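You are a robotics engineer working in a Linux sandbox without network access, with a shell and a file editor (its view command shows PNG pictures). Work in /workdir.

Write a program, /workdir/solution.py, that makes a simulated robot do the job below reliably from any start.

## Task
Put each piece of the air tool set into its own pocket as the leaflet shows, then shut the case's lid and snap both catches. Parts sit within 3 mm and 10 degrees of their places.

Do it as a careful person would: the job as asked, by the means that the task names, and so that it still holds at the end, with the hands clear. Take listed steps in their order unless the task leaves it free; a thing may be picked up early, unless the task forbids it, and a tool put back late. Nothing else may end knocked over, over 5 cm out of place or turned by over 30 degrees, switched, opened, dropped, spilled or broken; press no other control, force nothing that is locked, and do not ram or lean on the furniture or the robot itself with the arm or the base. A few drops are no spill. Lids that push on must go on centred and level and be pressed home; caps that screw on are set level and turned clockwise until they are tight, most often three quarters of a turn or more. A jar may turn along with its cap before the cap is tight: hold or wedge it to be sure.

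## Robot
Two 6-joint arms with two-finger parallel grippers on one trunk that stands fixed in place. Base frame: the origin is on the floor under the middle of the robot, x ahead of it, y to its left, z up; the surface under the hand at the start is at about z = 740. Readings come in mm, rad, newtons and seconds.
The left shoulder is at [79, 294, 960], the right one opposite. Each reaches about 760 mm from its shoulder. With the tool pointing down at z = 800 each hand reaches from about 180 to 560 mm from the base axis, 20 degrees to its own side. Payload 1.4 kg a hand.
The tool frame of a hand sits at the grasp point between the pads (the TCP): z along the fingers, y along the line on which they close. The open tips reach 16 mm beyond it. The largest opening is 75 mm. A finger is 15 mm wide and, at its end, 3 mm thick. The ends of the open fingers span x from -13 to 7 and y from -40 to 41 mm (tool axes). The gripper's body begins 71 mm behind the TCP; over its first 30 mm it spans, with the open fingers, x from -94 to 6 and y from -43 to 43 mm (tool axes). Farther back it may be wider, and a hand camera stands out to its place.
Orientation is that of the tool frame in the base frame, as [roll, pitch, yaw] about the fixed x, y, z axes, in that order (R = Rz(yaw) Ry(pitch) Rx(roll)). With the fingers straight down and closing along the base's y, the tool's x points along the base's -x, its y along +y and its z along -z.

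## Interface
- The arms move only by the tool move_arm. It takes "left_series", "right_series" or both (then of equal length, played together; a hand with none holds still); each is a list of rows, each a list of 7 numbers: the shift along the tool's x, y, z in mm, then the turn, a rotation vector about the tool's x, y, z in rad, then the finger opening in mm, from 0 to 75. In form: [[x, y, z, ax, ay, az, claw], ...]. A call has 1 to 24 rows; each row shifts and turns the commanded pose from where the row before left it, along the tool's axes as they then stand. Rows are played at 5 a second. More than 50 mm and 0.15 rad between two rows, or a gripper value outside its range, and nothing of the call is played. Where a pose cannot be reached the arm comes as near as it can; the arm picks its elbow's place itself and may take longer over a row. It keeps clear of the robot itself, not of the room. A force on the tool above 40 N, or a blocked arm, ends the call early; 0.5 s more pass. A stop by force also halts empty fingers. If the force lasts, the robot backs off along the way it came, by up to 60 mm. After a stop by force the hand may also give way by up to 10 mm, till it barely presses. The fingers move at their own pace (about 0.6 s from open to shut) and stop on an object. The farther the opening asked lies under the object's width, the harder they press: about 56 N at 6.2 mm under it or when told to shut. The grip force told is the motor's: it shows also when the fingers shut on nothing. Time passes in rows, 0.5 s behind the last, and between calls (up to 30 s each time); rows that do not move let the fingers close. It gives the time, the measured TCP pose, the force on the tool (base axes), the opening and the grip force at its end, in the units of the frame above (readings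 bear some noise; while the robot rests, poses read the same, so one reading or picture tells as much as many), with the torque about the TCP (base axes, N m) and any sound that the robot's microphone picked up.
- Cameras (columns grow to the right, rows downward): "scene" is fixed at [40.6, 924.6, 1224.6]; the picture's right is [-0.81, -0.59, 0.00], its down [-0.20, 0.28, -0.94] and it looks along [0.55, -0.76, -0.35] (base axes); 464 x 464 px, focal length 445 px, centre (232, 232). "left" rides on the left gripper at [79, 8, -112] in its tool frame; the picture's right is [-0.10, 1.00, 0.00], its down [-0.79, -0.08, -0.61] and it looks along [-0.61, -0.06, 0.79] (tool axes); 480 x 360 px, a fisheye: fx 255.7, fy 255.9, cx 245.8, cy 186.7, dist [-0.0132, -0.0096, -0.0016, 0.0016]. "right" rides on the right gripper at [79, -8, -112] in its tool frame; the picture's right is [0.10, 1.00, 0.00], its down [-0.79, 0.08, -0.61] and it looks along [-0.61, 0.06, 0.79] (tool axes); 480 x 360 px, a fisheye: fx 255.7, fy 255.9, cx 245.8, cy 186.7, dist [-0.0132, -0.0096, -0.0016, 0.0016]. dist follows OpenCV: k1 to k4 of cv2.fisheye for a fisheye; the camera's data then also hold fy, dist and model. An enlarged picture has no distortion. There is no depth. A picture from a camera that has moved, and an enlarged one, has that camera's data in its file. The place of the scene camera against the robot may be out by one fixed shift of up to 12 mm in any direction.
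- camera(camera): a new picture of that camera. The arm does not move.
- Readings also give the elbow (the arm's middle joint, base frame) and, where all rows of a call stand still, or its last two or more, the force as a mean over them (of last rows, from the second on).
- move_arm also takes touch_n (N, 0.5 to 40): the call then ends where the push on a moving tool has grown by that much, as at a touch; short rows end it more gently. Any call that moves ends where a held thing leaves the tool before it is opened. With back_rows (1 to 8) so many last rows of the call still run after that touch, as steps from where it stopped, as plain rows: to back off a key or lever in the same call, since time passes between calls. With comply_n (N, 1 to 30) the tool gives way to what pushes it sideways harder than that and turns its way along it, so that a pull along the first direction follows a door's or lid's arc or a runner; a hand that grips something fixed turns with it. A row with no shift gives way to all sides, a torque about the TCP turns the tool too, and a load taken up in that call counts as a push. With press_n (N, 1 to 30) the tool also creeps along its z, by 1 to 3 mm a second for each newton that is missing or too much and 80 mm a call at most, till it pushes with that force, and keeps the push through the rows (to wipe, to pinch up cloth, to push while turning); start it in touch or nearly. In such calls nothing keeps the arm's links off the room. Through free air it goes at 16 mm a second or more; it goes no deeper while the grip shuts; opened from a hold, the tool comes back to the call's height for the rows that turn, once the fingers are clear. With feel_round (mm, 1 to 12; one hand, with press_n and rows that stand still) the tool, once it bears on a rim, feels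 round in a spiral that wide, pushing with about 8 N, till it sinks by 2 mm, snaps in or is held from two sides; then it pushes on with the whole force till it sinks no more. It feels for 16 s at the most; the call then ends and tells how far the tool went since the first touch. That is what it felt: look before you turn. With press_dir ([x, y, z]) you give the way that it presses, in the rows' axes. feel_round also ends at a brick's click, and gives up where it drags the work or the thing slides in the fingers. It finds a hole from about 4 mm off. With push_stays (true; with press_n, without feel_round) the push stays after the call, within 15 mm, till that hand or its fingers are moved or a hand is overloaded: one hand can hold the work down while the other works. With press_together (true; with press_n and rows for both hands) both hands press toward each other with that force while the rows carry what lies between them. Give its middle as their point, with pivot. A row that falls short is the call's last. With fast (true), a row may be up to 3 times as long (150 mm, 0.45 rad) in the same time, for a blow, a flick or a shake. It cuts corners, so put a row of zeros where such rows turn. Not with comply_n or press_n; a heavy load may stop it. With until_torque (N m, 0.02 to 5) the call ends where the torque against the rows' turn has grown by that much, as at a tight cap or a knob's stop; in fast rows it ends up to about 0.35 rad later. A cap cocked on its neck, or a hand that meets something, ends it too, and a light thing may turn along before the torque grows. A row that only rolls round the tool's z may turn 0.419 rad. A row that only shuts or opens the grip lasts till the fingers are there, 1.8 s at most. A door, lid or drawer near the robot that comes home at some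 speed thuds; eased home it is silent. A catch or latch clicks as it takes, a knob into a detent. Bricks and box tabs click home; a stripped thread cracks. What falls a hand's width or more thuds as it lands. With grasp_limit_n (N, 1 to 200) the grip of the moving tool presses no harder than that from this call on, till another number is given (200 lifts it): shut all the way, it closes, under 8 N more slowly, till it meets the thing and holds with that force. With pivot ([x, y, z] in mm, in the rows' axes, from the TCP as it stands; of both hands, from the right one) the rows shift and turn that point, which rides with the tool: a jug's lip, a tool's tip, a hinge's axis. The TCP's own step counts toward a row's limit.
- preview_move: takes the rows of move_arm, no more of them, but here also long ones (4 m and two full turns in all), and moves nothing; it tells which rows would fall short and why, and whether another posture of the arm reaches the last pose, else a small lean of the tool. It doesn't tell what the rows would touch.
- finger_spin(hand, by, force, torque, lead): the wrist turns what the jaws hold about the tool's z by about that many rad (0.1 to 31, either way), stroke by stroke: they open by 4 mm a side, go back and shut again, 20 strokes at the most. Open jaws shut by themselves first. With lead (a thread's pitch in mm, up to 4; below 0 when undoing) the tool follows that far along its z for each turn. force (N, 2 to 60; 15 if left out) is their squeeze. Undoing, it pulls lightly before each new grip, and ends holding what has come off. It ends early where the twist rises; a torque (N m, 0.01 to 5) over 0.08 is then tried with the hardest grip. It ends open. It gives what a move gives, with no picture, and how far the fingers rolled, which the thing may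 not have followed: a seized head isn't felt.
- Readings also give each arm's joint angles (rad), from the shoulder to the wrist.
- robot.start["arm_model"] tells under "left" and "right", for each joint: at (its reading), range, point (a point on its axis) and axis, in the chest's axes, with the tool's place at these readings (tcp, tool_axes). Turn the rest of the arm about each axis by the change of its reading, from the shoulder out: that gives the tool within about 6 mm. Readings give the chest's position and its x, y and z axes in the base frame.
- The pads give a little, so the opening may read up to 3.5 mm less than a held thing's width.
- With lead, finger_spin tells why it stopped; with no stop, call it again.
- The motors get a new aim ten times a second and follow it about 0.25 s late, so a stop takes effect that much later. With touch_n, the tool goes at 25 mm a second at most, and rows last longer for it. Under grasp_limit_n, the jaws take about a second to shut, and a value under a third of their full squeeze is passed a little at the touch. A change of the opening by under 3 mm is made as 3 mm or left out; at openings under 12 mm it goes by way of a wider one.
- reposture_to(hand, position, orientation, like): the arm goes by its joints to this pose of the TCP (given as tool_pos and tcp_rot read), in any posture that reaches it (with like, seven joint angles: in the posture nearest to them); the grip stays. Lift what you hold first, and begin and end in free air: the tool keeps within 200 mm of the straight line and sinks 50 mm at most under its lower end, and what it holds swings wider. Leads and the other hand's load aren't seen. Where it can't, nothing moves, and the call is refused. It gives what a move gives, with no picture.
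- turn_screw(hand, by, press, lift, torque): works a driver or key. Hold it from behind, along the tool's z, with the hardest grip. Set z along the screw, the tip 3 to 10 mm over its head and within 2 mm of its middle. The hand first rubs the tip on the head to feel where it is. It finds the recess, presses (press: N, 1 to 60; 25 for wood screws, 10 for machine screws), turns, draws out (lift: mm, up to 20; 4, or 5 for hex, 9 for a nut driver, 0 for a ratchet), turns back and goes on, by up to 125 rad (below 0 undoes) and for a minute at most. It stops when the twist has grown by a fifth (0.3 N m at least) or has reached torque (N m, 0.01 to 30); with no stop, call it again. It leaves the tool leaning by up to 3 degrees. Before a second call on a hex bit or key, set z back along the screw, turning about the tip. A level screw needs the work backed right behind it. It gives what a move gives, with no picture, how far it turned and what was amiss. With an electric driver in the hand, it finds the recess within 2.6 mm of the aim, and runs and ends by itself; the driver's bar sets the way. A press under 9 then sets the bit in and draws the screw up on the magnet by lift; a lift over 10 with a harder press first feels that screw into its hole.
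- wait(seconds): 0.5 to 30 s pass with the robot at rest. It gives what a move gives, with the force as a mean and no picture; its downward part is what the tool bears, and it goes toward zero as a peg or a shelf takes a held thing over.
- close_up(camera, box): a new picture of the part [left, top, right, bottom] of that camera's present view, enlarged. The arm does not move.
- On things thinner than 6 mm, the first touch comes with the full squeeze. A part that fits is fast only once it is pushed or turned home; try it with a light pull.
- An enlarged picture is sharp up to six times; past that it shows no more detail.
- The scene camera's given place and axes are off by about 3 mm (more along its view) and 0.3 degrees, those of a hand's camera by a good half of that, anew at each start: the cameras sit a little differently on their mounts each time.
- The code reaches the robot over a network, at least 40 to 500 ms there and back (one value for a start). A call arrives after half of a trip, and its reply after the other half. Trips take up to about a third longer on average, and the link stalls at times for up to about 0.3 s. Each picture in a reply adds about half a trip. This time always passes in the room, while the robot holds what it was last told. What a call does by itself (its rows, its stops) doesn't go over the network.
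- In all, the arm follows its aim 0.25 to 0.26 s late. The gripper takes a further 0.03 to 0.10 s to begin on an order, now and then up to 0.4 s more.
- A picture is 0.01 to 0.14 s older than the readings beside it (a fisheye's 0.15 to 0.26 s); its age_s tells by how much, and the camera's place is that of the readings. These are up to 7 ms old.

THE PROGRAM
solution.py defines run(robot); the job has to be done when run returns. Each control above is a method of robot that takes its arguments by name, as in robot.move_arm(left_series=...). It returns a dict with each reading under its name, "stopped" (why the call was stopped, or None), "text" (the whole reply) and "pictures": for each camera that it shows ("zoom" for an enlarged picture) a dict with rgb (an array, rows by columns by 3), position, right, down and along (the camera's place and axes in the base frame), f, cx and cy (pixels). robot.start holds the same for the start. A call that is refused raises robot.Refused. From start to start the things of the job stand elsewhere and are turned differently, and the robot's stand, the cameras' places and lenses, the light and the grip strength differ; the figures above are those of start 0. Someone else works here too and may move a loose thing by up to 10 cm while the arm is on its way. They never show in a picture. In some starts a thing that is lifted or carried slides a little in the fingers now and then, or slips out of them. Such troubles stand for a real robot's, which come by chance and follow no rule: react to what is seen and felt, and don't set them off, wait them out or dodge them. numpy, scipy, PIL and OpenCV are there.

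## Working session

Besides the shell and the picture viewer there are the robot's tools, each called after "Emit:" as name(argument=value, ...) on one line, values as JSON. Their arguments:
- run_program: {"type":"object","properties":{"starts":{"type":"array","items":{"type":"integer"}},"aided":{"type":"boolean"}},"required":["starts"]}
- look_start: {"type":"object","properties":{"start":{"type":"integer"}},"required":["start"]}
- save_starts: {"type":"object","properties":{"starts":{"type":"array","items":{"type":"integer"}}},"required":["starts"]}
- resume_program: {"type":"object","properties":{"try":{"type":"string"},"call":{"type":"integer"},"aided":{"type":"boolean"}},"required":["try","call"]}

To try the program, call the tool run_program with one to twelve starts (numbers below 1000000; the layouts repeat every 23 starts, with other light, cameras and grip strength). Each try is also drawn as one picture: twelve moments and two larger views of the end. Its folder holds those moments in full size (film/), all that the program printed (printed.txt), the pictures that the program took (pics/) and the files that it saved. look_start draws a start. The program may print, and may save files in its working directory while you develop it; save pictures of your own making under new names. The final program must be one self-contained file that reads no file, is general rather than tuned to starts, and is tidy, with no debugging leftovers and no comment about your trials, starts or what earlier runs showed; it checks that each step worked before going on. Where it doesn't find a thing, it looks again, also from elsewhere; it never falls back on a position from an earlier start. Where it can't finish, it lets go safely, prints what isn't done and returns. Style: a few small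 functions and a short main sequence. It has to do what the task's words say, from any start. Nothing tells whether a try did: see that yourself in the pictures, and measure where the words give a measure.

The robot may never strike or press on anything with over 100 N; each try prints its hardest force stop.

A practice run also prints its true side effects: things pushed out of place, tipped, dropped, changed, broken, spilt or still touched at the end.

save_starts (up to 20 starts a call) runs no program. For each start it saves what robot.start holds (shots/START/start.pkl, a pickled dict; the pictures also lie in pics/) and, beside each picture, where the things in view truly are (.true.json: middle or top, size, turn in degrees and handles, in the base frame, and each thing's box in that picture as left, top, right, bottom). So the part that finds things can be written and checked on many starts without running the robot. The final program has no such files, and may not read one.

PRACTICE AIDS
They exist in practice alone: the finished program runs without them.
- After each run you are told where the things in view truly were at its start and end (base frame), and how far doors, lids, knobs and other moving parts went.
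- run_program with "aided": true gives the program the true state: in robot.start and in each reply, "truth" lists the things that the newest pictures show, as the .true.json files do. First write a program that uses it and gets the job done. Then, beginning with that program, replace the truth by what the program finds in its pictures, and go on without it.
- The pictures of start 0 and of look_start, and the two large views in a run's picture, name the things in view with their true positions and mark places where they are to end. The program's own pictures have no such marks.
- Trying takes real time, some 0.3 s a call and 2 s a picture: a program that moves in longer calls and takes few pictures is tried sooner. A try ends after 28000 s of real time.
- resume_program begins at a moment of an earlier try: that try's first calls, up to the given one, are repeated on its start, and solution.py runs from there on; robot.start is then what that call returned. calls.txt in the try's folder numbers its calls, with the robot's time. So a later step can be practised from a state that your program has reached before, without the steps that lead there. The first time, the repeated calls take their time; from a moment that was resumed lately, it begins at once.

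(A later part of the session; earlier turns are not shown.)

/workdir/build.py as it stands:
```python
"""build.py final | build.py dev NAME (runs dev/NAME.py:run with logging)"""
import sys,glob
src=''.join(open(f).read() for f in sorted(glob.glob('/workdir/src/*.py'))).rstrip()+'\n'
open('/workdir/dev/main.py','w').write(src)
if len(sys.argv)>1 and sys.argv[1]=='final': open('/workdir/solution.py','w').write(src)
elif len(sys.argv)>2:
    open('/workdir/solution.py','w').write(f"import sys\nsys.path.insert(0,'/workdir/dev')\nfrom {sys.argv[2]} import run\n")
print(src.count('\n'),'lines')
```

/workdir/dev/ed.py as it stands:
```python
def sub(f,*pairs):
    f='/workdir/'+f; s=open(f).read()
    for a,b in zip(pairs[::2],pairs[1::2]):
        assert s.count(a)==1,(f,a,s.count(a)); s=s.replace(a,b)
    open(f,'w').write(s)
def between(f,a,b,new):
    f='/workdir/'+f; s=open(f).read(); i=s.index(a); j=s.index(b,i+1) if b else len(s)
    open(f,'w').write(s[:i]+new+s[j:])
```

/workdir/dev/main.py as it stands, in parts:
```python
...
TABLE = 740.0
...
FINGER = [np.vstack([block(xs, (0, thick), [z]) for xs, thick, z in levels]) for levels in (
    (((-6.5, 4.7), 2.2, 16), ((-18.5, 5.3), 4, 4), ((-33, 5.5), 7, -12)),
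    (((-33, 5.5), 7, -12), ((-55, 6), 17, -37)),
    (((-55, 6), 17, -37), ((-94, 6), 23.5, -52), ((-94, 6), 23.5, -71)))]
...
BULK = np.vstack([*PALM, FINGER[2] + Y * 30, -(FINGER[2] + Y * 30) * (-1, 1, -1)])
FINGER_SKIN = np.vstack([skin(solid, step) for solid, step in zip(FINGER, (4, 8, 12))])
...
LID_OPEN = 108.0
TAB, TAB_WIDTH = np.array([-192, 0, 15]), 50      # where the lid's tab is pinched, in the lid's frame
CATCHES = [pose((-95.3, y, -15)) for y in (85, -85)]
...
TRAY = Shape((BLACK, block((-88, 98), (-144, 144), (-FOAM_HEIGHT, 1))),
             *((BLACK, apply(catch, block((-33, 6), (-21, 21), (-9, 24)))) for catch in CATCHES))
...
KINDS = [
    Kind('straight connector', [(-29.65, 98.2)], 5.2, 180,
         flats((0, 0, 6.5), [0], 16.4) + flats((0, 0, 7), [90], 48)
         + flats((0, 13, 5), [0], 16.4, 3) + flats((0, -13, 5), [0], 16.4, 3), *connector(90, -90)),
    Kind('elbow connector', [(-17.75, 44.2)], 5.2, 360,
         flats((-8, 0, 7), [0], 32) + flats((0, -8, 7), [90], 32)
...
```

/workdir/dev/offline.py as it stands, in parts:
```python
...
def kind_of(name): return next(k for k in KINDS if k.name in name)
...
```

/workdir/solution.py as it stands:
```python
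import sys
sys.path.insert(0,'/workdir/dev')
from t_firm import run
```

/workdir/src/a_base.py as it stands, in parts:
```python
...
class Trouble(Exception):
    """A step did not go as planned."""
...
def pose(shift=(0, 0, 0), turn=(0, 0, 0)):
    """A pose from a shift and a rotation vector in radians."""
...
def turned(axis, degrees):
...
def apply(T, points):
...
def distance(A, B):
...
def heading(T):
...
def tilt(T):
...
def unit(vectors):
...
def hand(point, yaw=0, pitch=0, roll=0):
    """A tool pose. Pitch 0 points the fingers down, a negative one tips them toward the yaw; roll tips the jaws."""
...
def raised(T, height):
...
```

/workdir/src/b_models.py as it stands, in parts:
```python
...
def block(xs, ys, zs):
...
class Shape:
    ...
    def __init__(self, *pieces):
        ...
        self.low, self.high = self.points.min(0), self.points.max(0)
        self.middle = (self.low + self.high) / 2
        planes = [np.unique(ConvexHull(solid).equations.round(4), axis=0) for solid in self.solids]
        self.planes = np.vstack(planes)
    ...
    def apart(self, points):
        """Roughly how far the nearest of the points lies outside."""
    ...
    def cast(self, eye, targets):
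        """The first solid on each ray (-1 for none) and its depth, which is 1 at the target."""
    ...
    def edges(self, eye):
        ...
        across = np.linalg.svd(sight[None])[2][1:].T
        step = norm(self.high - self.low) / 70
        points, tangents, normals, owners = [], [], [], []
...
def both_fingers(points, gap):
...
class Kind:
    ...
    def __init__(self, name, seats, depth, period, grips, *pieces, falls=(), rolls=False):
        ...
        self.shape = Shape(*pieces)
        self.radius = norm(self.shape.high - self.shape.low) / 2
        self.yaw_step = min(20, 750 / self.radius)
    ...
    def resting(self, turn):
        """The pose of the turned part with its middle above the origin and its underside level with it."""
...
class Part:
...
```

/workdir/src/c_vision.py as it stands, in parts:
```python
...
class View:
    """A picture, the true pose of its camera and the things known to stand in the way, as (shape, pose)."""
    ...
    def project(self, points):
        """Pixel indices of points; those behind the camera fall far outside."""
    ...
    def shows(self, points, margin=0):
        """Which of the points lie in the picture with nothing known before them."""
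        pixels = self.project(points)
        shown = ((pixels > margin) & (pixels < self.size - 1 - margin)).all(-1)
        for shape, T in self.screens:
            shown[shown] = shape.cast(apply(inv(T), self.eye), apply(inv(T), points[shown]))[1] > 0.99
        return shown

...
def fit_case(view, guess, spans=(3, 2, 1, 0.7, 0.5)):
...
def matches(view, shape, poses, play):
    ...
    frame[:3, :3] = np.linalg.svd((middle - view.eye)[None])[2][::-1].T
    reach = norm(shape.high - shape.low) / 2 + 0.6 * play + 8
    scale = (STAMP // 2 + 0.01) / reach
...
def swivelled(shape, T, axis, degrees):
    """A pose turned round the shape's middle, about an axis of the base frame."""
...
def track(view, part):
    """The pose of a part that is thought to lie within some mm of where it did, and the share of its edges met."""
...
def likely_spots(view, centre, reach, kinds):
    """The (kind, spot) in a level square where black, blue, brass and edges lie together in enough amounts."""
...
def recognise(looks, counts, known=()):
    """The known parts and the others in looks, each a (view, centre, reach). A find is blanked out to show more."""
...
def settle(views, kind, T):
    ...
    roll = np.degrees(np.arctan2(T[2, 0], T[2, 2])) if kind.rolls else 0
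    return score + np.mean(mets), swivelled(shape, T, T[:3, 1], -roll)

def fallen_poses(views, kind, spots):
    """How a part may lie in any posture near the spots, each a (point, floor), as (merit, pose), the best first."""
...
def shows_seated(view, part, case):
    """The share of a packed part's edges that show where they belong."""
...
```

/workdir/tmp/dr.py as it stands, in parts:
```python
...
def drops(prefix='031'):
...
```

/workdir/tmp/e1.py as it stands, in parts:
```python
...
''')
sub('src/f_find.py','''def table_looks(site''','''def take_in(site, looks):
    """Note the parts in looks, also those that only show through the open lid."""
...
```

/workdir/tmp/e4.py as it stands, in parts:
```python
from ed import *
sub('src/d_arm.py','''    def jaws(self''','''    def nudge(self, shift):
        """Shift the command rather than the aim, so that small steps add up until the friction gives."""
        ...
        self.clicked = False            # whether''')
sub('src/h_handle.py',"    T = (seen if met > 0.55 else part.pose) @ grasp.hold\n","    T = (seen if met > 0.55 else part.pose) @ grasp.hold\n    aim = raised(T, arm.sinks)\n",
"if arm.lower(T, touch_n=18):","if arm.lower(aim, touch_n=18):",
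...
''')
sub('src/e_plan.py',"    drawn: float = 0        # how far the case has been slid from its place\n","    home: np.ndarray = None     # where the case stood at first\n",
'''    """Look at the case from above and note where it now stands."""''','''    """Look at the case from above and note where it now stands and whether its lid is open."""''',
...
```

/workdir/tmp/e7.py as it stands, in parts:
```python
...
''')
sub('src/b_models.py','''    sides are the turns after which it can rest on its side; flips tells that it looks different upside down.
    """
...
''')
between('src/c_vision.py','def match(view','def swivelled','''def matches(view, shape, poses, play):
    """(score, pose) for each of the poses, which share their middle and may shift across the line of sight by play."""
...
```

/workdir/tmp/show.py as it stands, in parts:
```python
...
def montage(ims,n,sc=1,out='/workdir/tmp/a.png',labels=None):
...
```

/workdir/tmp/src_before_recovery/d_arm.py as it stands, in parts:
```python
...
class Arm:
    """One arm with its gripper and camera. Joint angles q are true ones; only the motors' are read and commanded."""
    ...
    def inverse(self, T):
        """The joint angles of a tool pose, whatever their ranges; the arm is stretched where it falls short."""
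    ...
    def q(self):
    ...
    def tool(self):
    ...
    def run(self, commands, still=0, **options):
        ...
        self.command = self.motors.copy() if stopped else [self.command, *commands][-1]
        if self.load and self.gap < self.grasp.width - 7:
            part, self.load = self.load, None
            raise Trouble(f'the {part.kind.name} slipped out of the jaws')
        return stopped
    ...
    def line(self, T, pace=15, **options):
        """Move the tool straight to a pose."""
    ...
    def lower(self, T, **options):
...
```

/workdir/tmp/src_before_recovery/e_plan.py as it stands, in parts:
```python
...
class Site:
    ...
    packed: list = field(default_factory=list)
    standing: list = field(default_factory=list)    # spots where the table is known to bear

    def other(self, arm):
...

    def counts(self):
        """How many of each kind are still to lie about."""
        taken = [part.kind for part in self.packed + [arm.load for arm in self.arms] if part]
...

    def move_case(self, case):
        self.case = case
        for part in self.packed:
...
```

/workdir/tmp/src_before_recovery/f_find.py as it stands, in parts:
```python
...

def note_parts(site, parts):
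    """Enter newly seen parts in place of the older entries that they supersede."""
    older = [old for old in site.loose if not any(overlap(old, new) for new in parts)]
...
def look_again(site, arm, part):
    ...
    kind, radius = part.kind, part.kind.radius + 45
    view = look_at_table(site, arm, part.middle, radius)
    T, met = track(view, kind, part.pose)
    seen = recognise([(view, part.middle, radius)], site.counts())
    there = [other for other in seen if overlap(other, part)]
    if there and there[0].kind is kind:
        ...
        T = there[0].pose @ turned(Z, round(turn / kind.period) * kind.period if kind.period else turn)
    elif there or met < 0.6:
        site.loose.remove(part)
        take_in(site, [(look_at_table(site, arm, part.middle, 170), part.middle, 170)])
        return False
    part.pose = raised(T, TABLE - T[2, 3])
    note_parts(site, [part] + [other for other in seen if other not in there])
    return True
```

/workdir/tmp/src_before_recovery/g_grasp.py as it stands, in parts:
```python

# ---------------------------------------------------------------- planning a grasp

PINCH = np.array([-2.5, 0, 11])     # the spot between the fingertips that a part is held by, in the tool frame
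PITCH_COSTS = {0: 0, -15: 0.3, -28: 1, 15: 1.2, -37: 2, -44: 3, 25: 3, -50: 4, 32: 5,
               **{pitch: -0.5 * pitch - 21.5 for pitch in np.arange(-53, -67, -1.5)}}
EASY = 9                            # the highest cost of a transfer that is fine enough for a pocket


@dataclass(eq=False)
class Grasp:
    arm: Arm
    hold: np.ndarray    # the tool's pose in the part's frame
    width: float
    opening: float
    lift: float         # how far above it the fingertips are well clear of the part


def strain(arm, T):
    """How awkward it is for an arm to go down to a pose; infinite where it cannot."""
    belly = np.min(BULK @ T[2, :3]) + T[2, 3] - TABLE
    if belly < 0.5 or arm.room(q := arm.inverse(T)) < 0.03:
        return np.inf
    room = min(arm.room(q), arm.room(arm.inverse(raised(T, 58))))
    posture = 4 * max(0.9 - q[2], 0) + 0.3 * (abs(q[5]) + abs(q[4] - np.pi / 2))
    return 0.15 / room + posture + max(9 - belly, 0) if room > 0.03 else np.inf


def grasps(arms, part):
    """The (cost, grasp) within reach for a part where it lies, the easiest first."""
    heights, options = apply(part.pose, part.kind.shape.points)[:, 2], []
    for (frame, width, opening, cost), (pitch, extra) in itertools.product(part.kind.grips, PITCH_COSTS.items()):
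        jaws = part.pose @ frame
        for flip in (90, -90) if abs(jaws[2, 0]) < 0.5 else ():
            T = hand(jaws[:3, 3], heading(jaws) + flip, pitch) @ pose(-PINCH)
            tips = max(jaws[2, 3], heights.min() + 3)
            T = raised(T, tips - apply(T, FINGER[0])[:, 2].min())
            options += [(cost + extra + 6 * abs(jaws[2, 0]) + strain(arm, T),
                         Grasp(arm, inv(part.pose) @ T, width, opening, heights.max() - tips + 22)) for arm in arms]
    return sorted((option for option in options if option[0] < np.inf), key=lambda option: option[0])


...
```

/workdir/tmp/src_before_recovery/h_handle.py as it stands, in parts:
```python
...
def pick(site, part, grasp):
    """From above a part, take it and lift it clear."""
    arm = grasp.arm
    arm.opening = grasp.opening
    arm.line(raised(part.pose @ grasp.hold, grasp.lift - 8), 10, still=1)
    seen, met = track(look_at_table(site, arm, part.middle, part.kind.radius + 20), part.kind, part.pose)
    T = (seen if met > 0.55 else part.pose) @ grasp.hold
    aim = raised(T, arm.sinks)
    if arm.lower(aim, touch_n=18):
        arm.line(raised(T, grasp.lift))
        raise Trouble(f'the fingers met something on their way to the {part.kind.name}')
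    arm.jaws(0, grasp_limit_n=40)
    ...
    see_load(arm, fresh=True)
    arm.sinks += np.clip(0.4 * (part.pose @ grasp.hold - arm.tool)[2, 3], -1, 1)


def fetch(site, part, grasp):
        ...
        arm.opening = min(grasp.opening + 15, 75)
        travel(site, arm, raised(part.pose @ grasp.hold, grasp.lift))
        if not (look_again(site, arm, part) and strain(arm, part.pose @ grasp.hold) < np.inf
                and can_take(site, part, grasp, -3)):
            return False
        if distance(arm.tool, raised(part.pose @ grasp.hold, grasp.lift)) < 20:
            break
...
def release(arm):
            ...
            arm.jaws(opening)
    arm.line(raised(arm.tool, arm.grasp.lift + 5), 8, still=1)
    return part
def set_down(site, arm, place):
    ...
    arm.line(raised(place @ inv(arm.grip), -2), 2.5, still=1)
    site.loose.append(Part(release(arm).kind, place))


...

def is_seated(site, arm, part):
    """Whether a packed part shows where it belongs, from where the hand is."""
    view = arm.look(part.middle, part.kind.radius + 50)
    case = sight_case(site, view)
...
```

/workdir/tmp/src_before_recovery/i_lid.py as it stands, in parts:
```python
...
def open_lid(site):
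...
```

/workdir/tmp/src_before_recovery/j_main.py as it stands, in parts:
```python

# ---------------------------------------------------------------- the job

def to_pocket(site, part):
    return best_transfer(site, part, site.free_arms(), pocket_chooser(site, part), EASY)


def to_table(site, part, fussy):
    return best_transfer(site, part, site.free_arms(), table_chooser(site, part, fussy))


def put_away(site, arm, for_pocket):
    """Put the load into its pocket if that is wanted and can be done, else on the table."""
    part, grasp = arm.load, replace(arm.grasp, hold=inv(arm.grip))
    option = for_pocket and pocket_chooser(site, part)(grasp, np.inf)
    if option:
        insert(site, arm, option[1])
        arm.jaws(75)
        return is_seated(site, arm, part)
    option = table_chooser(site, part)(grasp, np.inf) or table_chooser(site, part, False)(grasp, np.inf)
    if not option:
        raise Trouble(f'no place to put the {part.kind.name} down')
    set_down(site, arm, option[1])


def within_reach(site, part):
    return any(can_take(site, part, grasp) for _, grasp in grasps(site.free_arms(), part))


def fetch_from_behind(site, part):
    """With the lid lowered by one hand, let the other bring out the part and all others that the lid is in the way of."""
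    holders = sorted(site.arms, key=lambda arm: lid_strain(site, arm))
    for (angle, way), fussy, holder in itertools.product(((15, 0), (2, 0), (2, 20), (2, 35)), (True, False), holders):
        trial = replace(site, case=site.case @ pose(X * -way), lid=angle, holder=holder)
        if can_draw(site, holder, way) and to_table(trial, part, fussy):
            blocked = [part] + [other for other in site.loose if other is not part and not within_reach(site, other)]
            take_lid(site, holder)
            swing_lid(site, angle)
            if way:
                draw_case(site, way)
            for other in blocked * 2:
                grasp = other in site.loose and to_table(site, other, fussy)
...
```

```bash
cd /workdir; cat > tmp/e8.py <<'E'
import sys; sys.path.insert(0,'/workdir/dev')
from ed import *
sub('src/c_vision.py','T[:3, 1], -roll)','T[:3, 1], roll)')
sub('src/d_arm.py','''        if self.load and self.gap < self.grasp.width - 7:
            part, self.load = self.load, None
''','''        if self.load and (self.gap < self.grasp.width - 7 or 'left the tool' in str(stopped)):
            part, self.load = self.load, None
            part.pose = self.tool @ self.grip
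''')
sub('src/e_plan.py','''    standing: list = field(default_factory=list)    # spots where the table is known to bear
''','''    handled: list = field(default_factory=list)     # their last poses tell where to look for a missing one
    standing: list = field(default_factory=list)    # spots where the table is known to bear
''','''    def counts(self):
''','''    def nearest_arm(self, point):
        return min(self.free_arms(), key=lambda arm: norm(arm.base - point))

    def counts(self):
''','''    def move_case(self, case):
''','''    def missing(self, kind):
        return self.counts()[kind] - sum(part.kind is kind for part in self.loose)

    def free_seats(self, kind):
        taken = [part.seat for part in self.packed if part.kind is kind]
        return [seat for seat in kind.seats if all(distance(seat, other) > 9 for other in taken)]

    def floor(self, point):
        """The height of the table or the foam below a point."""
        x, y, _ = apply(inv(self.case), point)
        return self.case[2, 3] if -90 < x < 100 and abs(y) < 146 else TABLE

    def move_case(self, case):
''')
sub('src/f_find.py','''def note_parts(site, parts):
''','''def look_at_part(site, arm, part, border):
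    radius = part.kind.radius + border
    return look_at_table(site, arm, part.middle, radius) if part.stands else arm.look(part.middle, radius)


def note_parts(site, parts):
''','''    view = look_at_table(site, arm, part.middle, radius)
    T, met = track(view, kind, part.pose)
    seen = recognise([(view, part.middle, radius)], site.counts())
''','''    view = look_at_part(site, arm, part, 45)
    T, met = track(view, part)
    seen = recognise([(view, part.middle, radius)] * part.stands, site.counts())
''','''    elif there or met < 0.6:
        site.loose.remove(part)
        take_in(site, [(look_at_table(site, arm, part.middle, 170), part.middle, 170)])
        return False
    part.pose = raised(T, TABLE - T[2, 3])
    note_parts(site, [part] + [other for other in seen if other not in there])
    return True
''','''    elif there or met < (0.6 if part.stands else 0.4):
        site.loose.remove(part)
        if part.stands:
            take_in(site, [(look_at_table(site, arm, part.middle, 170), part.middle, 170)])
        return False
    part.pose = raised(T, part.middle[2] - apply(T, kind.shape.middle)[2])
    note_parts(site, [part] + [other for other in seen if other not in there])
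    return True


# ---------------------------------------------------------------- finding a part that has fallen or sits badly

def look_among(site, arm, point, radius):
    """A picture with the known parts blanked out. On the case, the foam's pattern corrects the camera's pose."""
    view = arm.look(point, radius)
    view.screens += [(part.kind.shape, part.pose) for part in site.loose + site.packed]
    if site.floor(point) > TABLE:
        case, met = fit_case(view, site.case, (5, 3, 2, 1, 0.7, 0.5))
        if met > 0.55 and distance(case, site.case) < 12:
            return View(view.picture, site.case @ inv(case) @ view.camera, view.screens)
    return view


def at_rest(kind, T):
    """A pose near the table's height laid on the table, and squared up where little is missing."""
    if apply(T, kind.shape.points)[:, 2].min() > TABLE + 9:
        return T
    excess = tilt(T) - Part(kind, T).lean
    T = swivelled(kind.shape, T, unit(np.cross(T[:3, 2], Z)), excess) if abs(excess) < 14 else T
    return raised(T, TABLE - apply(T, kind.shape.points)[:, 2].min())


def judge(site, views, kind, spot):
    """Note the part of a kind that views show near a spot, in its pocket or anyhow. Gives whether there is one."""
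    for seat in site.free_seats(kind):
        part = Part(kind, site.case @ seat, seat)
        if norm(part.middle - spot) < 30 and np.mean([shows_seated(view, part, site.case) for view in views]) > 0.55:
            site.packed.append(part)
            return True
    for merit, T in fallen_poses(views, kind, [(spot, site.floor(spot))]):
        part = Part(kind, at_rest(kind, T))
        if merit > 1 and not any(norm(part.middle - other.middle) < 12 for other in site.loose + site.packed):
            site.loose.append(part)
            return True
    return False


def inspect(site, kind, spot):
    """Look from three sides for a part near a spot. Gives whether it is there."""
    arm, views = site.nearest_arm(spot), []
    for turn, pitch in ((45, -30), (0, -5), (-45, -30)):
        travel(site, arm, stand(site, arm, spot, azimuth(arm, spot) + turn * arm.sign, pitch, 230))
        views.append(look_among(site, arm, spot, kind.radius + 55))
    return judge(site, views, kind, spot)


def suspects(site, view, kind, centre, reach):
    """The points of a square where a part may lie in any posture, the likeliest first."""
    table = View(view.picture, view.camera, view.screens + [(TRAY, site.case)])
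    foam = apply(site.case, block(range(-72, 90, 24), range(-132, 140, 24), [5]))
    spots = [(spot, TABLE) for _, spot in likely_spots(table, np.array([*centre[:2], TABLE + 10]), reach, [kind])]
    spots += [(spot, site.case[2, 3] - 2) for spot in foam if max(abs(spot - centre)) < reach]
    points = []
    for merit, T in fallen_poses([view], kind, spots):
        middle = apply(T, kind.shape.middle)
        points += [middle] * (merit > 0.9 and all(norm(middle - point) > 25 for point in points))
    return points[:2]


def hunt(site, kind, centres):
    """Look round each of the centres for a part in any posture. Gives whether it was found."""
    for centre in centres:
        arm = site.nearest_arm(centre)
        travel(site, arm, stand(site, arm, centre, azimuth(arm, centre), -5, 300))
        view = look_among(site, arm, centre, 140)
        if any(inspect(site, kind, spot) for spot in suspects(site, view, kind, centre, 130)):
            return True
    return False


def confirm(site, arm, part):
    """Check from where the hand is that a packed part sits in its pocket; if in doubt, it counts as missing."""
    site.packed.remove(part)
    seated = shows_seated(look_among(site, arm, part.middle, part.kind.radius + 50), part, site.case) > 0.6
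    (site.packed if seated else site.handled).append(part)


def review(site):
    """Check every packed part once more."""
    for arm in site.arms:
        centre = apply(site.case, (0, 70 * arm.sign, 0))
        travel(site, arm, stand(site, arm, centre, azimuth(arm, centre), -20, 240))
        for part in [part for part in site.packed if part.seat[1, 3] * arm.sign > 0]:
            confirm(site, arm, part)
''')
open('/workdir/src/g_grasp.py','w').write('''
# ---------------------------------------------------------------- planning a grasp

PINCH = np.array([-2.5, 0, 11])     # the spot between the fingertips that a part is held by, in the tool frame
PITCH_COSTS = {0: 0, -15: 0.3, -28: 1, 15: 1.2, -37: 2, -44: 3, 25: 3, -50: 4, 32: 5,
               **{pitch: -0.5 * pitch - 21.5 for pitch in np.arange(-53, -67, -1.5)}}
EASY = 9                            # the highest cost of a transfer that is fine enough for a pocket

# Where a part can be taken, the best first: into its pocket, or onto the table with a lean. A fussy way ends only
# where the next step is easy.
POCKET = 'pocket'
WAYS = [POCKET, *itertools.product((0, 90, 180), (True, False))]


def lowest_tip(T, gap):
    return np.min(FINGER[0] @ (T[2, :3] * (1, 0, 1)) - (FINGER[0][:, 1] + gap / 2) * abs(T[2, 1])) + T[2, 3]


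@dataclass(eq=False)
class Grasp:
    arm: Arm
    kind: Kind
    hold: np.ndarray    # the tool's pose in the part's frame
    width: float
    opening: float

    def lift(self, place):
        """How far the hand has to rise from the part at a place for the fingertips to be well clear of it."""
        return apply(place, self.kind.shape.points)[:, 2].max() - lowest_tip(place @ self.hold, 0) + 22

    def above(self, place):
        return raised(place @ self.hold, self.lift(place))


def strain(arm, T):
    """How awkward it is for an arm to go down to a pose; infinite where it cannot."""
    belly = np.min(BULK @ T[2, :3]) + T[2, 3] - TABLE
    if belly < 0.5 or arm.room(q := arm.inverse(T)) < 0.03:
        return np.inf
    room = min(arm.room(q), arm.room(arm.inverse(raised(T, 58))))
    posture = 4 * max(0.9 - q[2], 0) + 0.3 * (abs(q[5]) + abs(q[4] - np.pi / 2))
    return 0.15 / room + posture + max(9 - belly, 0) if room > 0.03 else np.inf


def grasps(site, part):
    """The (cost, grasp) within reach for a part where it lies, the easiest first."""
    options, floor = [], max(apply(part.pose, part.kind.shape.points)[:, 2].min(), site.floor(part.middle) - 1.5)
    for frame, width, opening, cost in part.kind.grips:
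        contact = part.pose @ frame @ pose(Z * 5)
        roll = np.degrees(np.arcsin(np.clip(contact[2, 0], -1, 1)))
        for side, (pitch, extra) in itertools.product((1, -1) if abs(roll) < 35 else (), PITCH_COSTS.items()):
            T = hand(contact[:3, 3], heading(contact) + 90 * side, pitch, -roll * side) @ pose(-PINCH)
            T = raised(T, contact[2, 3] - 5 - lowest_tip(T, 0))
            short = max(floor + 3 - lowest_tip(T, opening), 0)
            T = raised(T, short)
            options += [(cost + extra + abs(roll) / 10 + short + strain(arm, T),
                         Grasp(arm, part.kind, inv(part.pose) @ T, width, opening))
                        for arm in site.free_arms() if short < 4.5]
    return sorted((option for option in options if option[0] < np.inf), key=merit_of)


def can_lower(site, part, grasp, place, margin):
    """Whether the hand is clear of everything on its way down to the part at a place."""
    arm, T, boxes = grasp.arm, place @ grasp.hold, site.boxes(grasp.arm, [part, 'idle arm', 'table'])
    return all(clearance(arm, arm.inverse(raised(T, up)), boxes, grasp.opening) > need
               for up, need in ((0, margin), (12, margin + 2), (grasp.lift(place), margin + 6)))


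def can_take(site, part, grasp, give=0):
    fingers = apply(grasp.hold, np.vstack(both_fingers(FINGER_SKIN, grasp.opening)))
    margin = (2 if part.stands else 0.5) - give
    return part.kind.shape.apart(fingers) > 2 and can_lower(site, part, grasp, part.pose, margin)


def best_place(site, part, grasp, places, limit, suits=lambda place: True):
    """The easiest (cost, place) under the limit at which a grasp can put a part down, or None."""
    options = [(extra + 1.5 * strain(grasp.arm, place @ grasp.hold), place) for extra, place in places]
    options = sorted((option for option in options if option[0] < limit), key=merit_of)
    return next((o for o in options if can_lower(site, part, grasp, o[1], 0.5) and suits(o[1])), None)


def pocket_places(site, grasp):
    """The (cost, pose) of a part as deep in a free pocket of its kind as the fingers can take it."""
    kind, tips = grasp.kind, lowest_tip(grasp.hold, grasp.opening)
    seat = raised(site.case @ site.free_seats(kind)[0], max(kind.depth + 0.8 - tips, 0))
    return [(0, seat @ turned(Z, yaw)) for yaw in np.arange(0, 360, kind.period or 20) if tips > 3.8]


def table_spots(site, part, arm, boxes):
    """The (cost, frame) of free spots of the table near an arm, in all headings."""
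    bearing = np.vstack([apply(site.case, TRAY.points)[:, :2], *site.standing])
    low, high = bearing.min(0) + max(part.kind.radius - 35, 0), bearing.max(0)
    grid = block(np.arange(max(low[0], 280), min(high[0], 570), 45), np.arange(30, 520, 55) * arm.sign, [TABLE])
    spots = [(norm(spot - part.middle) / 200 + 6 * np.exp(-gap_to(boxes, spot[None] + Z * 10, part.kind.radius) / 30),
              spot) for spot in grid if low[1] < spot[1] < high[1]]
    return [(cost, pose(spot) @ turned(Z, yaw))
            for cost, spot in sorted(spots, key=merit_of)[:6] for yaw in range(0, 360, 30)]


def table_chooser(site, part, lean, fussy):
    kind, boxes, known = part.kind, site.boxes(site.free_arms()[0], [part, 'idle arm', 'table']), {}
    spots = {arm: table_spots(site, part, arm, boxes) for arm in site.free_arms()}
    later = replace(site, lid=LID_OPEN, holder=None, loose=[other for other in site.loose if other is not part])

    def suits(place):
        moved = Part(kind, place)
        key = (*moved.middle.round(), *place[:2, 2].round(1), round(heading(place)) % (kind.period or 1))
        if key not in known:
            known[key] = gap_to(boxes, apply(place, kind.skin)) > 12 and (
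                not fussy or best_grasp(later, moved, (lean - 90, False) if lean else POCKET, EASY - 2))
        return known[key]

    def choose(grasp, limit):
        across = heading(grasp.hold @ turned(Z, 90)) if lean else 0
        stances = [kind.resting(turned(X, angle) @ turned(Z, -across)) for angle in {lean, -lean % 360}]
        places = [(cost, spot @ stance) for cost, spot in spots[grasp.arm] for stance in stances]
        return best_place(site, part, grasp, places, limit, suits)

    return choose


def chooser(site, part, way):
    """A function that gives, for a grasp and a limit, the best (cost, place) at the end of a way, or None."""
    if way == POCKET:
        return lambda grasp, limit: best_place(site, part, grasp, pocket_places(site, grasp), limit)
    return table_chooser(site, part, *way)


def best_grasp(site, part, way, easy=EASY):
    """The easiest grasp that takes a part along a way, or None."""
    lean, limit = (0, easy) if way == POCKET else (way[0], np.inf)
    if not 0 <= part.lean - lean <= (0 if way == POCKET else 90):
        return None
    best, choose = None, chooser(site, part, way)
    for cost, grasp in grasps(site, part):
        option = cost + 0.5 < limit and can_take(site, part, grasp) and choose(grasp, limit - cost)
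        if option:
            best, limit = grasp, cost + option[0] - 0.5
    return best
''')
sub('src/h_handle.py','''    arm = grasp.arm
    arm.opening = grasp.opening
    arm.line(raised(part.pose @ grasp.hold, grasp.lift - 8), 10, still=1)
    seen, met = track(look_at_table(site, arm, part.middle, part.kind.radius + 20), part.kind, part.pose)
    T = (seen if met > 0.55 else part.pose) @ grasp.hold
    aim = raised(T, arm.sinks)
    if arm.lower(aim, touch_n=18):
        arm.line(raised(T, grasp.lift))
''','''    arm, lift = grasp.arm, grasp.lift(part.pose)
    arm.opening = grasp.opening
    arm.line(raised(part.pose @ grasp.hold, lift - 8), 10, still=1)
    seen, met = track(look_at_part(site, arm, part, 20), part)
    T = (seen if met > 0.55 else part.pose) @ grasp.hold
    T = T if part.stands else pose((T - part.pose @ grasp.hold)[:3, 3] * (1, 1, 0)) @ part.pose @ grasp.hold
    aim = raised(T, arm.sinks)
    if arm.lower(aim, touch_n=18) and distance(arm.tool, aim) > 3:
        arm.line(raised(T, lift))
''','''        arm.line(raised(T, grasp.lift))
        raise Trouble(f'the jaws missed''','''        arm.line(raised(T, lift))
        raise Trouble(f'the jaws missed''',
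'''    arm.sinks += np.clip(0.4 * (part.pose @ grasp.hold - arm.tool)[2, 3], -1, 1)
''','''    arm.sinks += np.clip(0.4 * (part.pose @ grasp.hold - arm.tool)[2, 3], -1, 1)
''','''    arm = grasp.arm
    for _ in range(2):
''','''    arm = grasp.arm
    site.handled.append(part)
    for _ in range(2):
''','travel(site, arm, raised(part.pose @ grasp.hold, grasp.lift))','travel(site, arm, grasp.above(part.pose))',
'can_take(site, part, grasp, -3)','can_take(site, part, grasp, 5)',
'distance(arm.tool, raised(part.pose @ grasp.hold, grasp.lift))','distance(arm.tool, grasp.above(part.pose))',
'arm.line(raised(arm.tool, arm.grasp.lift + 5), 8, still=1)','arm.line(raised(arm.tool, arm.grasp.lift(arm.tool @ arm.grip) + 5), 8, still=1)',
'''    site.loose.append(Part(release(arm).kind, place))
''','''    arm.load.pose = place
    site.loose.append(release(arm))
''')
between('src/h_handle.py','\n\ndef is_seated',None,'')
open('/workdir/src/j_main.py','w').write('''
# ---------------------------------------------------------------- the job

def put_away(site, arm, way):
    """Put the load down at the end of a way, or of the next best one that the grip allows."""
    part, grasp = arm.load, replace(arm.grasp, hold=inv(arm.grip))
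    for way in WAYS[WAYS.index(way):]:
        option = chooser(site, part, way)(grasp, np.inf)
        if option and way == POCKET:
            insert(site, arm, option[1])
            arm.jaws(75)
            return confirm(site, arm, part)
        if option:
            return set_down(site, arm, option[1])
    raise Trouble(f'no place to put the {part.kind.name} down')


def transfer(site, parts, ways):
    """Move one of the parts along the best of the ways that any can take. Gives whether there was such a way."""
    for way, part in itertools.product(ways, parts):
        grasp = best_grasp(site, part, way)
        if grasp:
            if fetch(site, part, grasp):
                put_away(site, grasp.arm, way)
            return True
    return False


def within_reach(site, part):
    return any(can_take(site, part, grasp) for _, grasp in grasps(site, part))


def fetch_from_behind(site, part):
    """With the lid lowered by one hand, let the other bring out a part and all others that the lid is in the way of.

    Gives whether that helps.
    """
    holders = sorted(site.arms, key=lambda arm: lid_strain(site, arm))
    for (angle, draw), way, holder in itertools.product(((15, 0), (2, 0), (2, 20), (2, 35)), WAYS[1:], holders):
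        trial = replace(site, case=site.case @ pose(X * -draw), lid=angle, holder=holder)
        if can_draw(site, holder, draw) and best_grasp(trial, part, way):
            blocked = [part] + [other for other in site.loose if other is not part and not within_reach(site, other)]
            take_lid(site, holder)
            swing_lid(site, angle)
            if draw:
                draw_case(site, draw)
            for other in blocked * 2:
                if other in site.loose:
                    transfer(site, [other], [way])
                    blocked.remove(other)
            open_lid(site)
            relocate_case(site, holder)
            return True
    return False


def peek(site):
    take_lid(site, min(site.arms, key=lambda arm: lid_strain(site, arm)))
    swing_lid(site, 15)
    look_behind(site, site.other(site.holder))
    open_lid(site)


def search(site, kind):
    """Look for a missing part: round where it last was, then standing anywhere, then lying anywhere."""
    missing, tiles = site.missing(kind), block((300, 480, 660), range(-540, 541, 180), [TABLE + 10])
    steps = [lambda: survey(site, -150), lambda: peek(site), lambda: survey(site, 100), lambda: hunt(site, kind, tiles)]
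    lost = [part for part in site.handled if part.kind is kind and part not in site.loose + site.packed]
    if lost:
        spot = np.array([*lost[-1].middle[:2], site.floor(lost[-1].middle) + 8])
        near = [spot, *sorted(tiles, key=lambda tile: norm(tile - spot))[:6]]
        steps = [lambda: inspect(site, kind, spot), lambda: hunt(site, kind, near), *steps]
    for step in steps:
        step()
        if site.missing(kind) < missing:
            site.handled = [part for part in site.handled if part not in lost[-1:]]
            return
    raise Trouble(f'the {kind.name} was not found')


def advance(site, kind):
    """Bring a part of the kind into its pocket, or one step nearer to it."""
    if site.missing(kind):
        return search(site, kind)
    parts = [part for part in site.loose if part.kind is kind]
    parts = [part for part in parts if not part.stands] or parts
    part = parts[0]
    crowd = [other for other in site.loose
             if other is not part and norm(other.middle - part.middle) < kind.radius + other.kind.radius + 25]
    if not (transfer(site, parts, WAYS) or part.stands and fetch_from_behind(site, part)
            or transfer(site, crowd, WAYS[1:])):
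        inward = unit((site.nearest_arm(part.middle).base - part.middle) * (1, 1, 0))
        part.pose = pose(6 * inward) @ part.pose        # from close by it may look nearer


def pack(site, kind):
    for _ in range(6 + 4 * len(kind.seats)):
        if site.counts()[kind]:
            advance(site, kind)
    if site.counts()[kind]:
        raise Trouble(f'the {kind.name} cannot be brought to its pocket')


def recover(site):
    """Get the hands clear and empty, the case's place known and, while there is more to pack, the lid open."""
    if site.holder and site.holder.gap < TAB_WIDTH - 6:
        leave_lid(site)
        site.lid = LID_OPEN
    for arm in site.free_arms():
        if arm.tool[2, 3] < TABLE + 120:
            arm.line(raised(arm.tool, 50), 8)
    if not site.holder:
        relocate_case(site, min(site.arms, key=lambda arm: distance(arm.tool, site.case)))
    for arm in site.arms:
        if arm.load:
            put_away(site, arm, WAYS[1])
    if not site.holder and not site.lid and any(site.counts().values()):
        take_lid(site, min(site.arms, key=lambda arm: lid_strain(site, arm)))
    if site.holder:
        open_lid(site)


def insist(site, step, *args):
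    """Do a step, trying again after trouble."""
    for attempt in range(6):
        try:
            if attempt:
                recover(site)
            return step(site, *args)
        except Trouble as trouble:
            print(f'Setback: {trouble}.')
    raise Trouble('too many setbacks')


def run(robot):
    site = Site([Arm(robot, side) for side in ('left', 'right')])
    site.case = search_case(site)
    calibrate(site)
    survey(site)
    for kind in KINDS:
        insist(site, pack, kind)
    insist(site, review)
    for kind in KINDS:
        insist(site, pack, kind)
    insist(site, shut_lid)
    for arm, catch in zip(site.arms, CATCHES):
        insist(site, snap, arm, catch)
    for arm in site.arms:
        park(site, arm)
''')
E
./py tmp/e8.py; python3 build.py
```

```text
1829 lines
```

```bash
cd /workdir; cat > tmp/e9.py <<'E'
import sys; sys.path.insert(0,'/workdir/dev')
from ed import *
sub('src/h_handle.py','''    arm.load.pose = place
    site.loose.append(release(arm))
''','''    site.loose.append(Part(release(arm).kind, place))
''','''    T = T if part.stands else pose((T - part.pose @ grasp.hold)[:3, 3] * (1, 1, 0)) @ part.pose @ grasp.hold
''','')
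sub('src/j_main.py','''                    blocked.remove(other)
''','')
E
./py tmp/e9.py; python3 build.py; cat > tmp/f2.py <<'E'
from dr import *
import time
D=drops()
class FakeArm:
    def __init__(s,v): s.v=v
    def look(s,*a): return s.v
def site_of(e):
    site=Site([],case=e['case'])
    for n,T in e['known']:
        p=Part(kind_of(n),T)
        if T[2,3]>745: p.seat=inv(site.case)@T; site.packed.append(p)
        else: site.loose.append(p)
    return site
_fp=main.fallen_poses; LAST={}
def fp(*a): LAST['F']=r=_fp(*a); return r
main.fallen_poses=fp
def raymiss(v,p,P): return norm(np.cross(unit(p-v.eye),P-v.eye))
if __name__=='__main__':
  R={}
  for i in map(int,sys.argv[2:]):
    e=D[i]; k=kind_of(e['kind']); t=time.time(); site=site_of(e)
    pic,aim,rad=e['pics'][0]; v=look_among(site,FakeArm(e['L'].view(pic)),aim,rad)
    S=main.suspects(site,v,k,aim,rad); m0=[round(f[0],2) for f in LAST['F'][:1]]
    S2=[f'{raymiss(v,s,e["P"]):.0f}' for s in S]; t1=time.time()-t
    good=[s for s in S if raymiss(v,s,e['P'])<32]; spot=good[0] if good else e['P']
    views=[look_among(site,FakeArm(e['L'].view(e['pics'][j][0])),spot,0) for j in (2,1,3)]
    LAST['F']=[]; n=len(site.loose); r=main.judge(site,views,k,spot)
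    p=site.loose[-1] if len(site.loose)>n else None; F=LAST['F']
    other=next((f for f in F if abs(tilt(f[1])-tilt(F[0][1]))>40),None)
    print(i,k.name[:5],'t',e['truth']['tilt'],'z',round(e['P'][2]-740),'|',m0,S2,f'{t1:.0f}s |',r,'SEATED' if r and not p else '',f'{F[0][0]:.2f} t{tilt(F[0][1]):.0f} z{apply(F[0][1],k.shape.middle)[2]-740:.0f}' if F else '',f'> t{tilt(p.pose):.0f} z{p.middle[2]-740:.0f} d{norm((p.middle-e["P"])[:2]):.0f}' if p else '',f'alt {other[0]:.2f}' if other else '',f'{time.time()-t-t1:.0f}s',flush=True)
    R[i]=(F[:3],p and p.pose,[v.camera for v in views])
    pickle.dump(R,open(f'/workdir/tmp/f2_{sys.argv[1]}.pkl','wb'))
E
(./py tmp/f2.py a $(seq 0 23) > tmp/f1.txt 2>&1 & ./py tmp/f2.py b $(seq 24 47) > tmp/f2.txt 2>&1; wait); cat tmp/f1.txt tmp/f2.txt
```

```text
1826 lines
0 strai t 93 z 9 | [np.float32(1.72)] ['8'] 7s | True  1.66 t0 z9 > t0 z8 d9  15s
1 tee c t 180 z 8 | [np.float32(1.4)] ['9'] 15s | True  1.68 t0 z8 > t0 z8 d11  17s
Traceback (most recent call last):
  File "/workdir/tmp/f2.py", line 23, in <module>
    S=main.suspects(site,v,k,aim,rad); m0=[round(f[0],2) for f in LAST['F'][:1]]
  File "/workdir/dev/main.py", line 1281, in suspects
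    points += [middle] * (merit > 0.9 and all(norm(middle - point) > 25 for point in points))
              ~~~~~~~~~^~~~~~~~~~~~~~~~~~~~~~~~~~~~~~~~~~~~~~~~~~~~~~~~~~~~~~~~~~~~~~~~~~~~~~
TypeError: can't multiply sequence by non-int of type 'numpy.bool'
24 dial  t 0 z 26 | [np.float32(1.16)] ['3'] 130s | True SEATED    4s
25 hex r t 0 z 15 | [np.float32(1.75)] ['4'] 4s | True  1.78 t0 z15 > t0 z15 d4 alt 1.37 24s
26 strai t 0 z 32 | [np.float32(1.08)] ['8'] 8s | False     3s
27 tee c t 0 z 8 | [np.float32(1.58)] ['19'] 2s | True  1.65 t1 z8 > t0 z8 d20  9s
Traceback (most recent call last):
  File "/workdir/tmp/f2.py", line 23, in <module>
    S=main.suspects(site,v,k,aim,rad); m0=[round(f[0],2) for f in LAST['F'][:1]]
  File "/workdir/dev/main.py", line 1281, in suspects
    points += [middle] * (merit > 0.9 and all(norm(middle - point) > 25 for point in points))
              ~~~~~~~~~^~~~~~~~~~~~~~~~~~~~~~~~~~~~~~~~~~~~~~~~~~~~~~~~~~~~~~~~~~~~~~~~~~~~~~
TypeError: can't multiply sequence by non-int of type 'numpy.bool'
```

```bash
cd /workdir; cat py; cat > tmp/e10.py <<'E'
import sys; sys.path.insert(0,'/workdir/dev')
from ed import *
sub('src/f_find.py','''        points += [middle] * (merit > 0.9 and all(norm(middle - point) > 25 for point in points))
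''','''        if merit > 0.9 and all(norm(middle - point) > 25 for point in points):
            points.append(middle)
''',"recognise([(view, part.middle, radius)] * part.stands, site.counts())","recognise([(view, part.middle, radius)], site.counts()) if part.stands else []")
E
./py tmp/e10.py; python3 build.py; ./py -m cProfile -o tmp/prof tmp/f2.py c 24; ./py -c "
import pstats; pstats.Stats('tmp/prof').sort_stats('cumtime').print_stats(22)" | cut -c1-130 | tail -26
```

```text
#!/bin/sh
PYTHONPATH=$PYTHONPATH:/workdir/dev:/workdir/tmp exec python3 "$@"
1827 lines
24 dial  t 0 z 26 | [np.float32(1.16)] ['3'] 96s | True SEATED    3s

   ncalls  tottime  percall  cumtime  percall filename:lineno(function)
    533/1    0.019    0.000  101.990  101.990 {built-in method builtins.exec}
        1    0.001    0.001  101.990  101.990 tmp/f2.py:1(<module>)
        1    0.000    0.000   93.855   93.855 /workdir/dev/main.py:1272(suspects)
        1    0.000    0.000   92.883   92.883 tmp/f2.py:15(fp)
        1    0.003    0.003   92.883   92.883 /workdir/dev/main.py:682(fallen_poses)
     1777    0.050    0.000   89.643    0.050 {built-in method builtins.max}
     7424    2.180    0.000   89.579    0.012 /workdir/dev/main.py:552(matches)
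      308    0.023    0.000   83.447    0.271 /workdir/dev/main.py:593(best_heading)
      308    0.002    0.000   82.750    0.269 /workdir/dev/main.py:569(match)
      531    1.047    0.002   40.328    0.076 /workdir/dev/main.py:388(shows)
      359    0.168    0.000   38.576    0.107 /workdir/dev/main.py:530(picture_maps)
      359    0.084    0.000   37.044    0.103 /workdir/dev/main.py:396(flatten)
     7052   25.646    0.004   36.899    0.005 /workdir/dev/main.py:152(cast)
     7066   10.638    0.002   35.160    0.005 /workdir/dev/main.py:536(stamp)
     7425    5.136    0.001   13.020    0.002 /workdir/dev/main.py:522(edge_map)
 1068/468    0.007    0.000    9.447    0.020 {built-in method builtins.sorted}
       11    0.000    0.000    9.433    0.858 /workdir/dev/main.py:689(<genexpr>)
       10    0.004    0.000    9.433    0.943 /workdir/dev/main.py:668(settle)
    14104    9.086    0.001    9.086    0.001 {method 'reduceat' of 'numpy.ufunc' objects}
       17    0.075    0.004    7.333    0.431 /workdir/dev/main.py:438(fit)
```

```bash
cd /workdir; cat > tmp/e10.py <<'E'
import sys; sys.path.insert(0,'/workdir/dev')
from ed import *
sub('src/b_models.py','''        self.middle = (self.low + self.high) / 2
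''','''        self.middle, self.radius = (self.low + self.high) / 2, norm(self.high - self.low) / 2
''','step = norm(self.high - self.low) / 70','step = self.radius / 35','self.radius = norm(self.shape.high - self.shape.low) / 2','self.radius = self.shape.radius')
sub('src/c_vision.py','''        pixels = self.project(points)
        shown = ((pixels > margin) & (pixels < self.size - 1 - margin)).all(-1)
        for shape, T in self.screens:
            shown[shown] = shape.cast(apply(inv(T), self.eye), apply(inv(T), points[shown]))[1] > 0.99
''','''        pixels, rays = self.project(points), unit(points - self.eye)
        shown = ((pixels > margin) & (pixels < self.size - 1 - margin)).all(-1)
        for shape, T in self.screens:
            offset = apply(T, shape.middle) - self.eye
            near = shown & ((rays @ offset) ** 2 > offset @ offset - shape.radius ** 2)
            if near.any():
                shown[near] = shape.cast(apply(inv(T), self.eye), apply(inv(T), points[near]))[1] > 0.99
''','reach = norm(shape.high - shape.low) / 2 + 0.6 * play + 8','reach = shape.radius + 0.6 * play + 8')
sub('src/f_find.py','''    foam = apply(site.case, block(range(-72, 90, 24), range(-132, 140, 24), [5]))
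''','''    step = 0.7 * kind.radius + 8
    foam = apply(site.case, block(np.arange(step / 2 - 85, 90, step), np.arange(step / 2 - 142, 142, step), [5]))
''')
E
./py tmp/e10.py; python3 build.py; export OMP_NUM_THREADS=1 OPENBLAS_NUM_THREADS=1; (./py tmp/f2.py a $(seq 0 23) > tmp/f1.txt 2>&1 & ./py tmp/f2.py b $(seq 24 47) > tmp/f2.txt 2>&1; wait); cat tmp/f1.txt tmp/f2.txt | sed 's/np.float32//'
```

```text
1831 lines
0 strai t 93 z 9 | [(1.72)] ['8'] 1s | True  1.66 t0 z9 > t0 z8 d9  4s
1 tee c t 180 z 8 | [(1.4)] ['9'] 4s | True  1.68 t0 z8 > t0 z8 d11  4s
2 steel t 90 z 8 | [(1.34)] ['4'] 14s | True  1.23 t92 z8 > t90 z8 d4 alt 0.75 6s
3 steel t 90 z 8 | [(1.24)] ['4', '23'] 15s | True  1.16 t91 z6 > t90 z9 d2 alt 0.73 5s
4 tape  t 0 z 9 | [(1.93)] ['3'] 1s | True  1.82 t1 z8 > t0 z9 d2 alt 1.29 7s
5 dial  t 0 z 36 | [(1.15)] ['2', '23'] 12s | True  1.30 t1 z35 > t1 z35 d1 alt 0.96 7s
6 hex r t 90 z 10 | [(1.81)] ['2', '83'] 15s | True  1.69 t90 z9 > t90 z11 d3 alt 1.13 8s
7 hex r t 0 z 15 | [(1.54)] ['108', '1'] 16s | False  1.28 t1 z13  alt 1.10 7s
8 quick t 90 z 12 | [(1.24)] ['3', '110'] 10s | True  1.48 t89 z11 > t90 z13 d2 alt 0.61 9s
9 quick t 90 z 13 | [(1.39)] ['2', '60'] 17s | True  1.39 t89 z11 > t90 z13 d2  5s
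10 strai t 86 z 9 | [(1.65)] ['7'] 3s | True  1.55 t1 z4 > t0 z8 d6  4s
11 tee c t 0 z 32 | [] [] 5s | True  1.23 t1 z33 > t1 z33 d5  5s
12 tire  t 71 z 9 | [(1.5)] ['8'] 1s | True  1.56 t0 z6 > t0 z9 d8  3s
13 blow  t 0 z 11 | [(1.21)] ['6'] 7s | True  1.25 t2 z8 > t0 z11 d6 alt 0.46 9s
14 steel t 90 z 8 | [(0.96)] ['7'] 3s | True  1.25 t89 z6 > t90 z8 d6 alt 0.57 5s
15 steel t 90 z 8 | [(0.97)] ['134'] 2s | True  1.19 t89 z6 > t90 z8 d7 alt 0.63 5s
16 tape  t 180 z 9 | [(1.85)] ['1'] 7s | True  1.78 t2 z7 > t0 z9 d3 alt 1.23 6s
17 hex r t 0 z 15 | [(1.61)] ['3', '71'] 2s | True  1.69 t0 z14 > t0 z15 d3 alt 1.35 9s
18 quick t 90 z 13 | [(1.17)] ['4'] 2s | True  1.41 t89 z12 > t90 z13 d5 alt 0.49 5s
19 strai t 64 z 30 | [(1.13)] ['3'] 5s | True SEATED    1s
20 tee c t 0 z 27 | [(1.06)] ['5'] 4s | True SEATED    1s
21 blow  t 0 z 11 | [(1.54)] ['4', '9'] 2s | True  1.51 t4 z8 > t0 z11 d3 alt 0.76 12s
22 steel t 92 z 30 | [(1.17)] ['4', '90'] 25s | True  1.11 t91 z32 > t91 z32 d5 alt 0.44 7s
23 steel t 81 z 28 | [(1.09)] ['127', '45'] 22s | False  0.63 t59 z33  alt 0.49 6s
24 dial  t 0 z 26 | [(1.15)] ['3'] 18s | True SEATED    1s
25 hex r t 0 z 15 | [(1.75)] ['4'] 1s | True  1.78 t0 z15 > t0 z15 d4 alt 1.37 9s
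26 strai t 0 z 32 | [(1.08)] ['8'] 3s | False     1s
27 tee c t 0 z 8 | [(1.58)] ['19'] 0s | True  1.65 t1 z8 > t0 z8 d20  5s
28 blow  t 23 z 31 | [(1.41)] ['8', '37'] 8s | True  1.40 t24 z29 > t24 z30 d9 alt 0.55 8s
29 steel t 90 z 8 | [(1.15)] ['2', '105'] 14s | True  1.31 t91 z7 > t90 z8 d2 alt 0.76 4s
30 steel t 33 z 29 | [(1.09)] ['105', '67'] 20s | False  0.63 t125 z28  alt 0.50 5s
31 tape  t 0 z 9 | [(1.51)] ['4'] 7s | True  1.63 t2 z6 > t0 z9 d5 alt 1.17 7s
32 dial  t 0 z 12 | [(1.79)] ['2'] 3s | True  1.75 t1 z8 > t0 z12 d5 alt 1.45 12s
33 quick t 180 z 22 | [(1.34)] ['14'] 1s | True  1.42 t179 z20 > t180 z22 d8 alt 0.78 9s
34 quick t 90 z 13 | [(1.43)] ['157', '5'] 6s | True  1.33 t87 z10 > t90 z13 d6 alt 0.52 8s
35 elbow t 0 z 32 | [] [] 6s | True  1.13 t0 z32 > t0 z32 d3  2s
36 tire  t 6 z 9 | [(1.54)] ['5'] 2s | True  1.50 t1 z6 > t0 z9 d4  3s
37 steel t 0 z 20 | [(1.67)] ['2', '113'] 2s | True  1.24 t2 z20 > t0 z21 d1 alt 0.54 6s
38 dial  t 180 z 12 | [(1.71)] ['1'] 2s | True  1.78 t179 z10 > t180 z12 d1 alt 1.18 11s
39 hex r t 0 z 15 | [(1.09)] ['135'] 12s | True  1.76 t1 z15 > t0 z15 d1 alt 1.45 10s
40 hex r t 90 z 10 | [(1.69)] ['0'] 1s | True  1.85 t91 z10 > t90 z10 d1 alt 1.36 8s
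41 strai t 0 z 9 | [(1.54)] ['23', '110'] 1s | True  1.56 t1 z6 > t0 z8 d23  3s
42 tee c t 0 z 8 | [(1.53)] ['21'] 1s | True  1.54 t1 z7 > t0 z8 d21  4s
43 steel t 90 z 8 | [(0.93)] ['10'] 1s | True  1.23 t89 z5 > t90 z8 d12 alt 0.42 4s
44 steel t 90 z 8 | [(1.17)] ['2'] 21s | True  1.07 t95 z5 > t90 z9 d4 alt 0.57 5s
45 dial  t 0 z 12 | [(1.8)] ['10', '11'] 2s | True  1.68 t1 z11 > t0 z12 d16 alt 1.25 10s
46 hex r t 0 z 15 | [(1.81)] ['10'] 6s | True  1.75 t0 z16 > t0 z15 d10 alt 1.43 9s
47 quick t 90 z 13 | [(1.21)] ['7'] 8s | True  1.45 t88 z13 > t90 z13 d7  5s
```

```bash
cd /workdir; cat > tmp/g1.py <<'E'
from dr import *
D=drops()
ims=[cv2.resize(D[i]['L'].view(D[i]['pics'][j][0]).picture['rgb'],(330,330)) for j in (0,2) for i in (11,26,35,23,30,39)]
montage(ims,6,0.8)
E
./py tmp/g1.py
```

```text
(528, 1584, 3)
```

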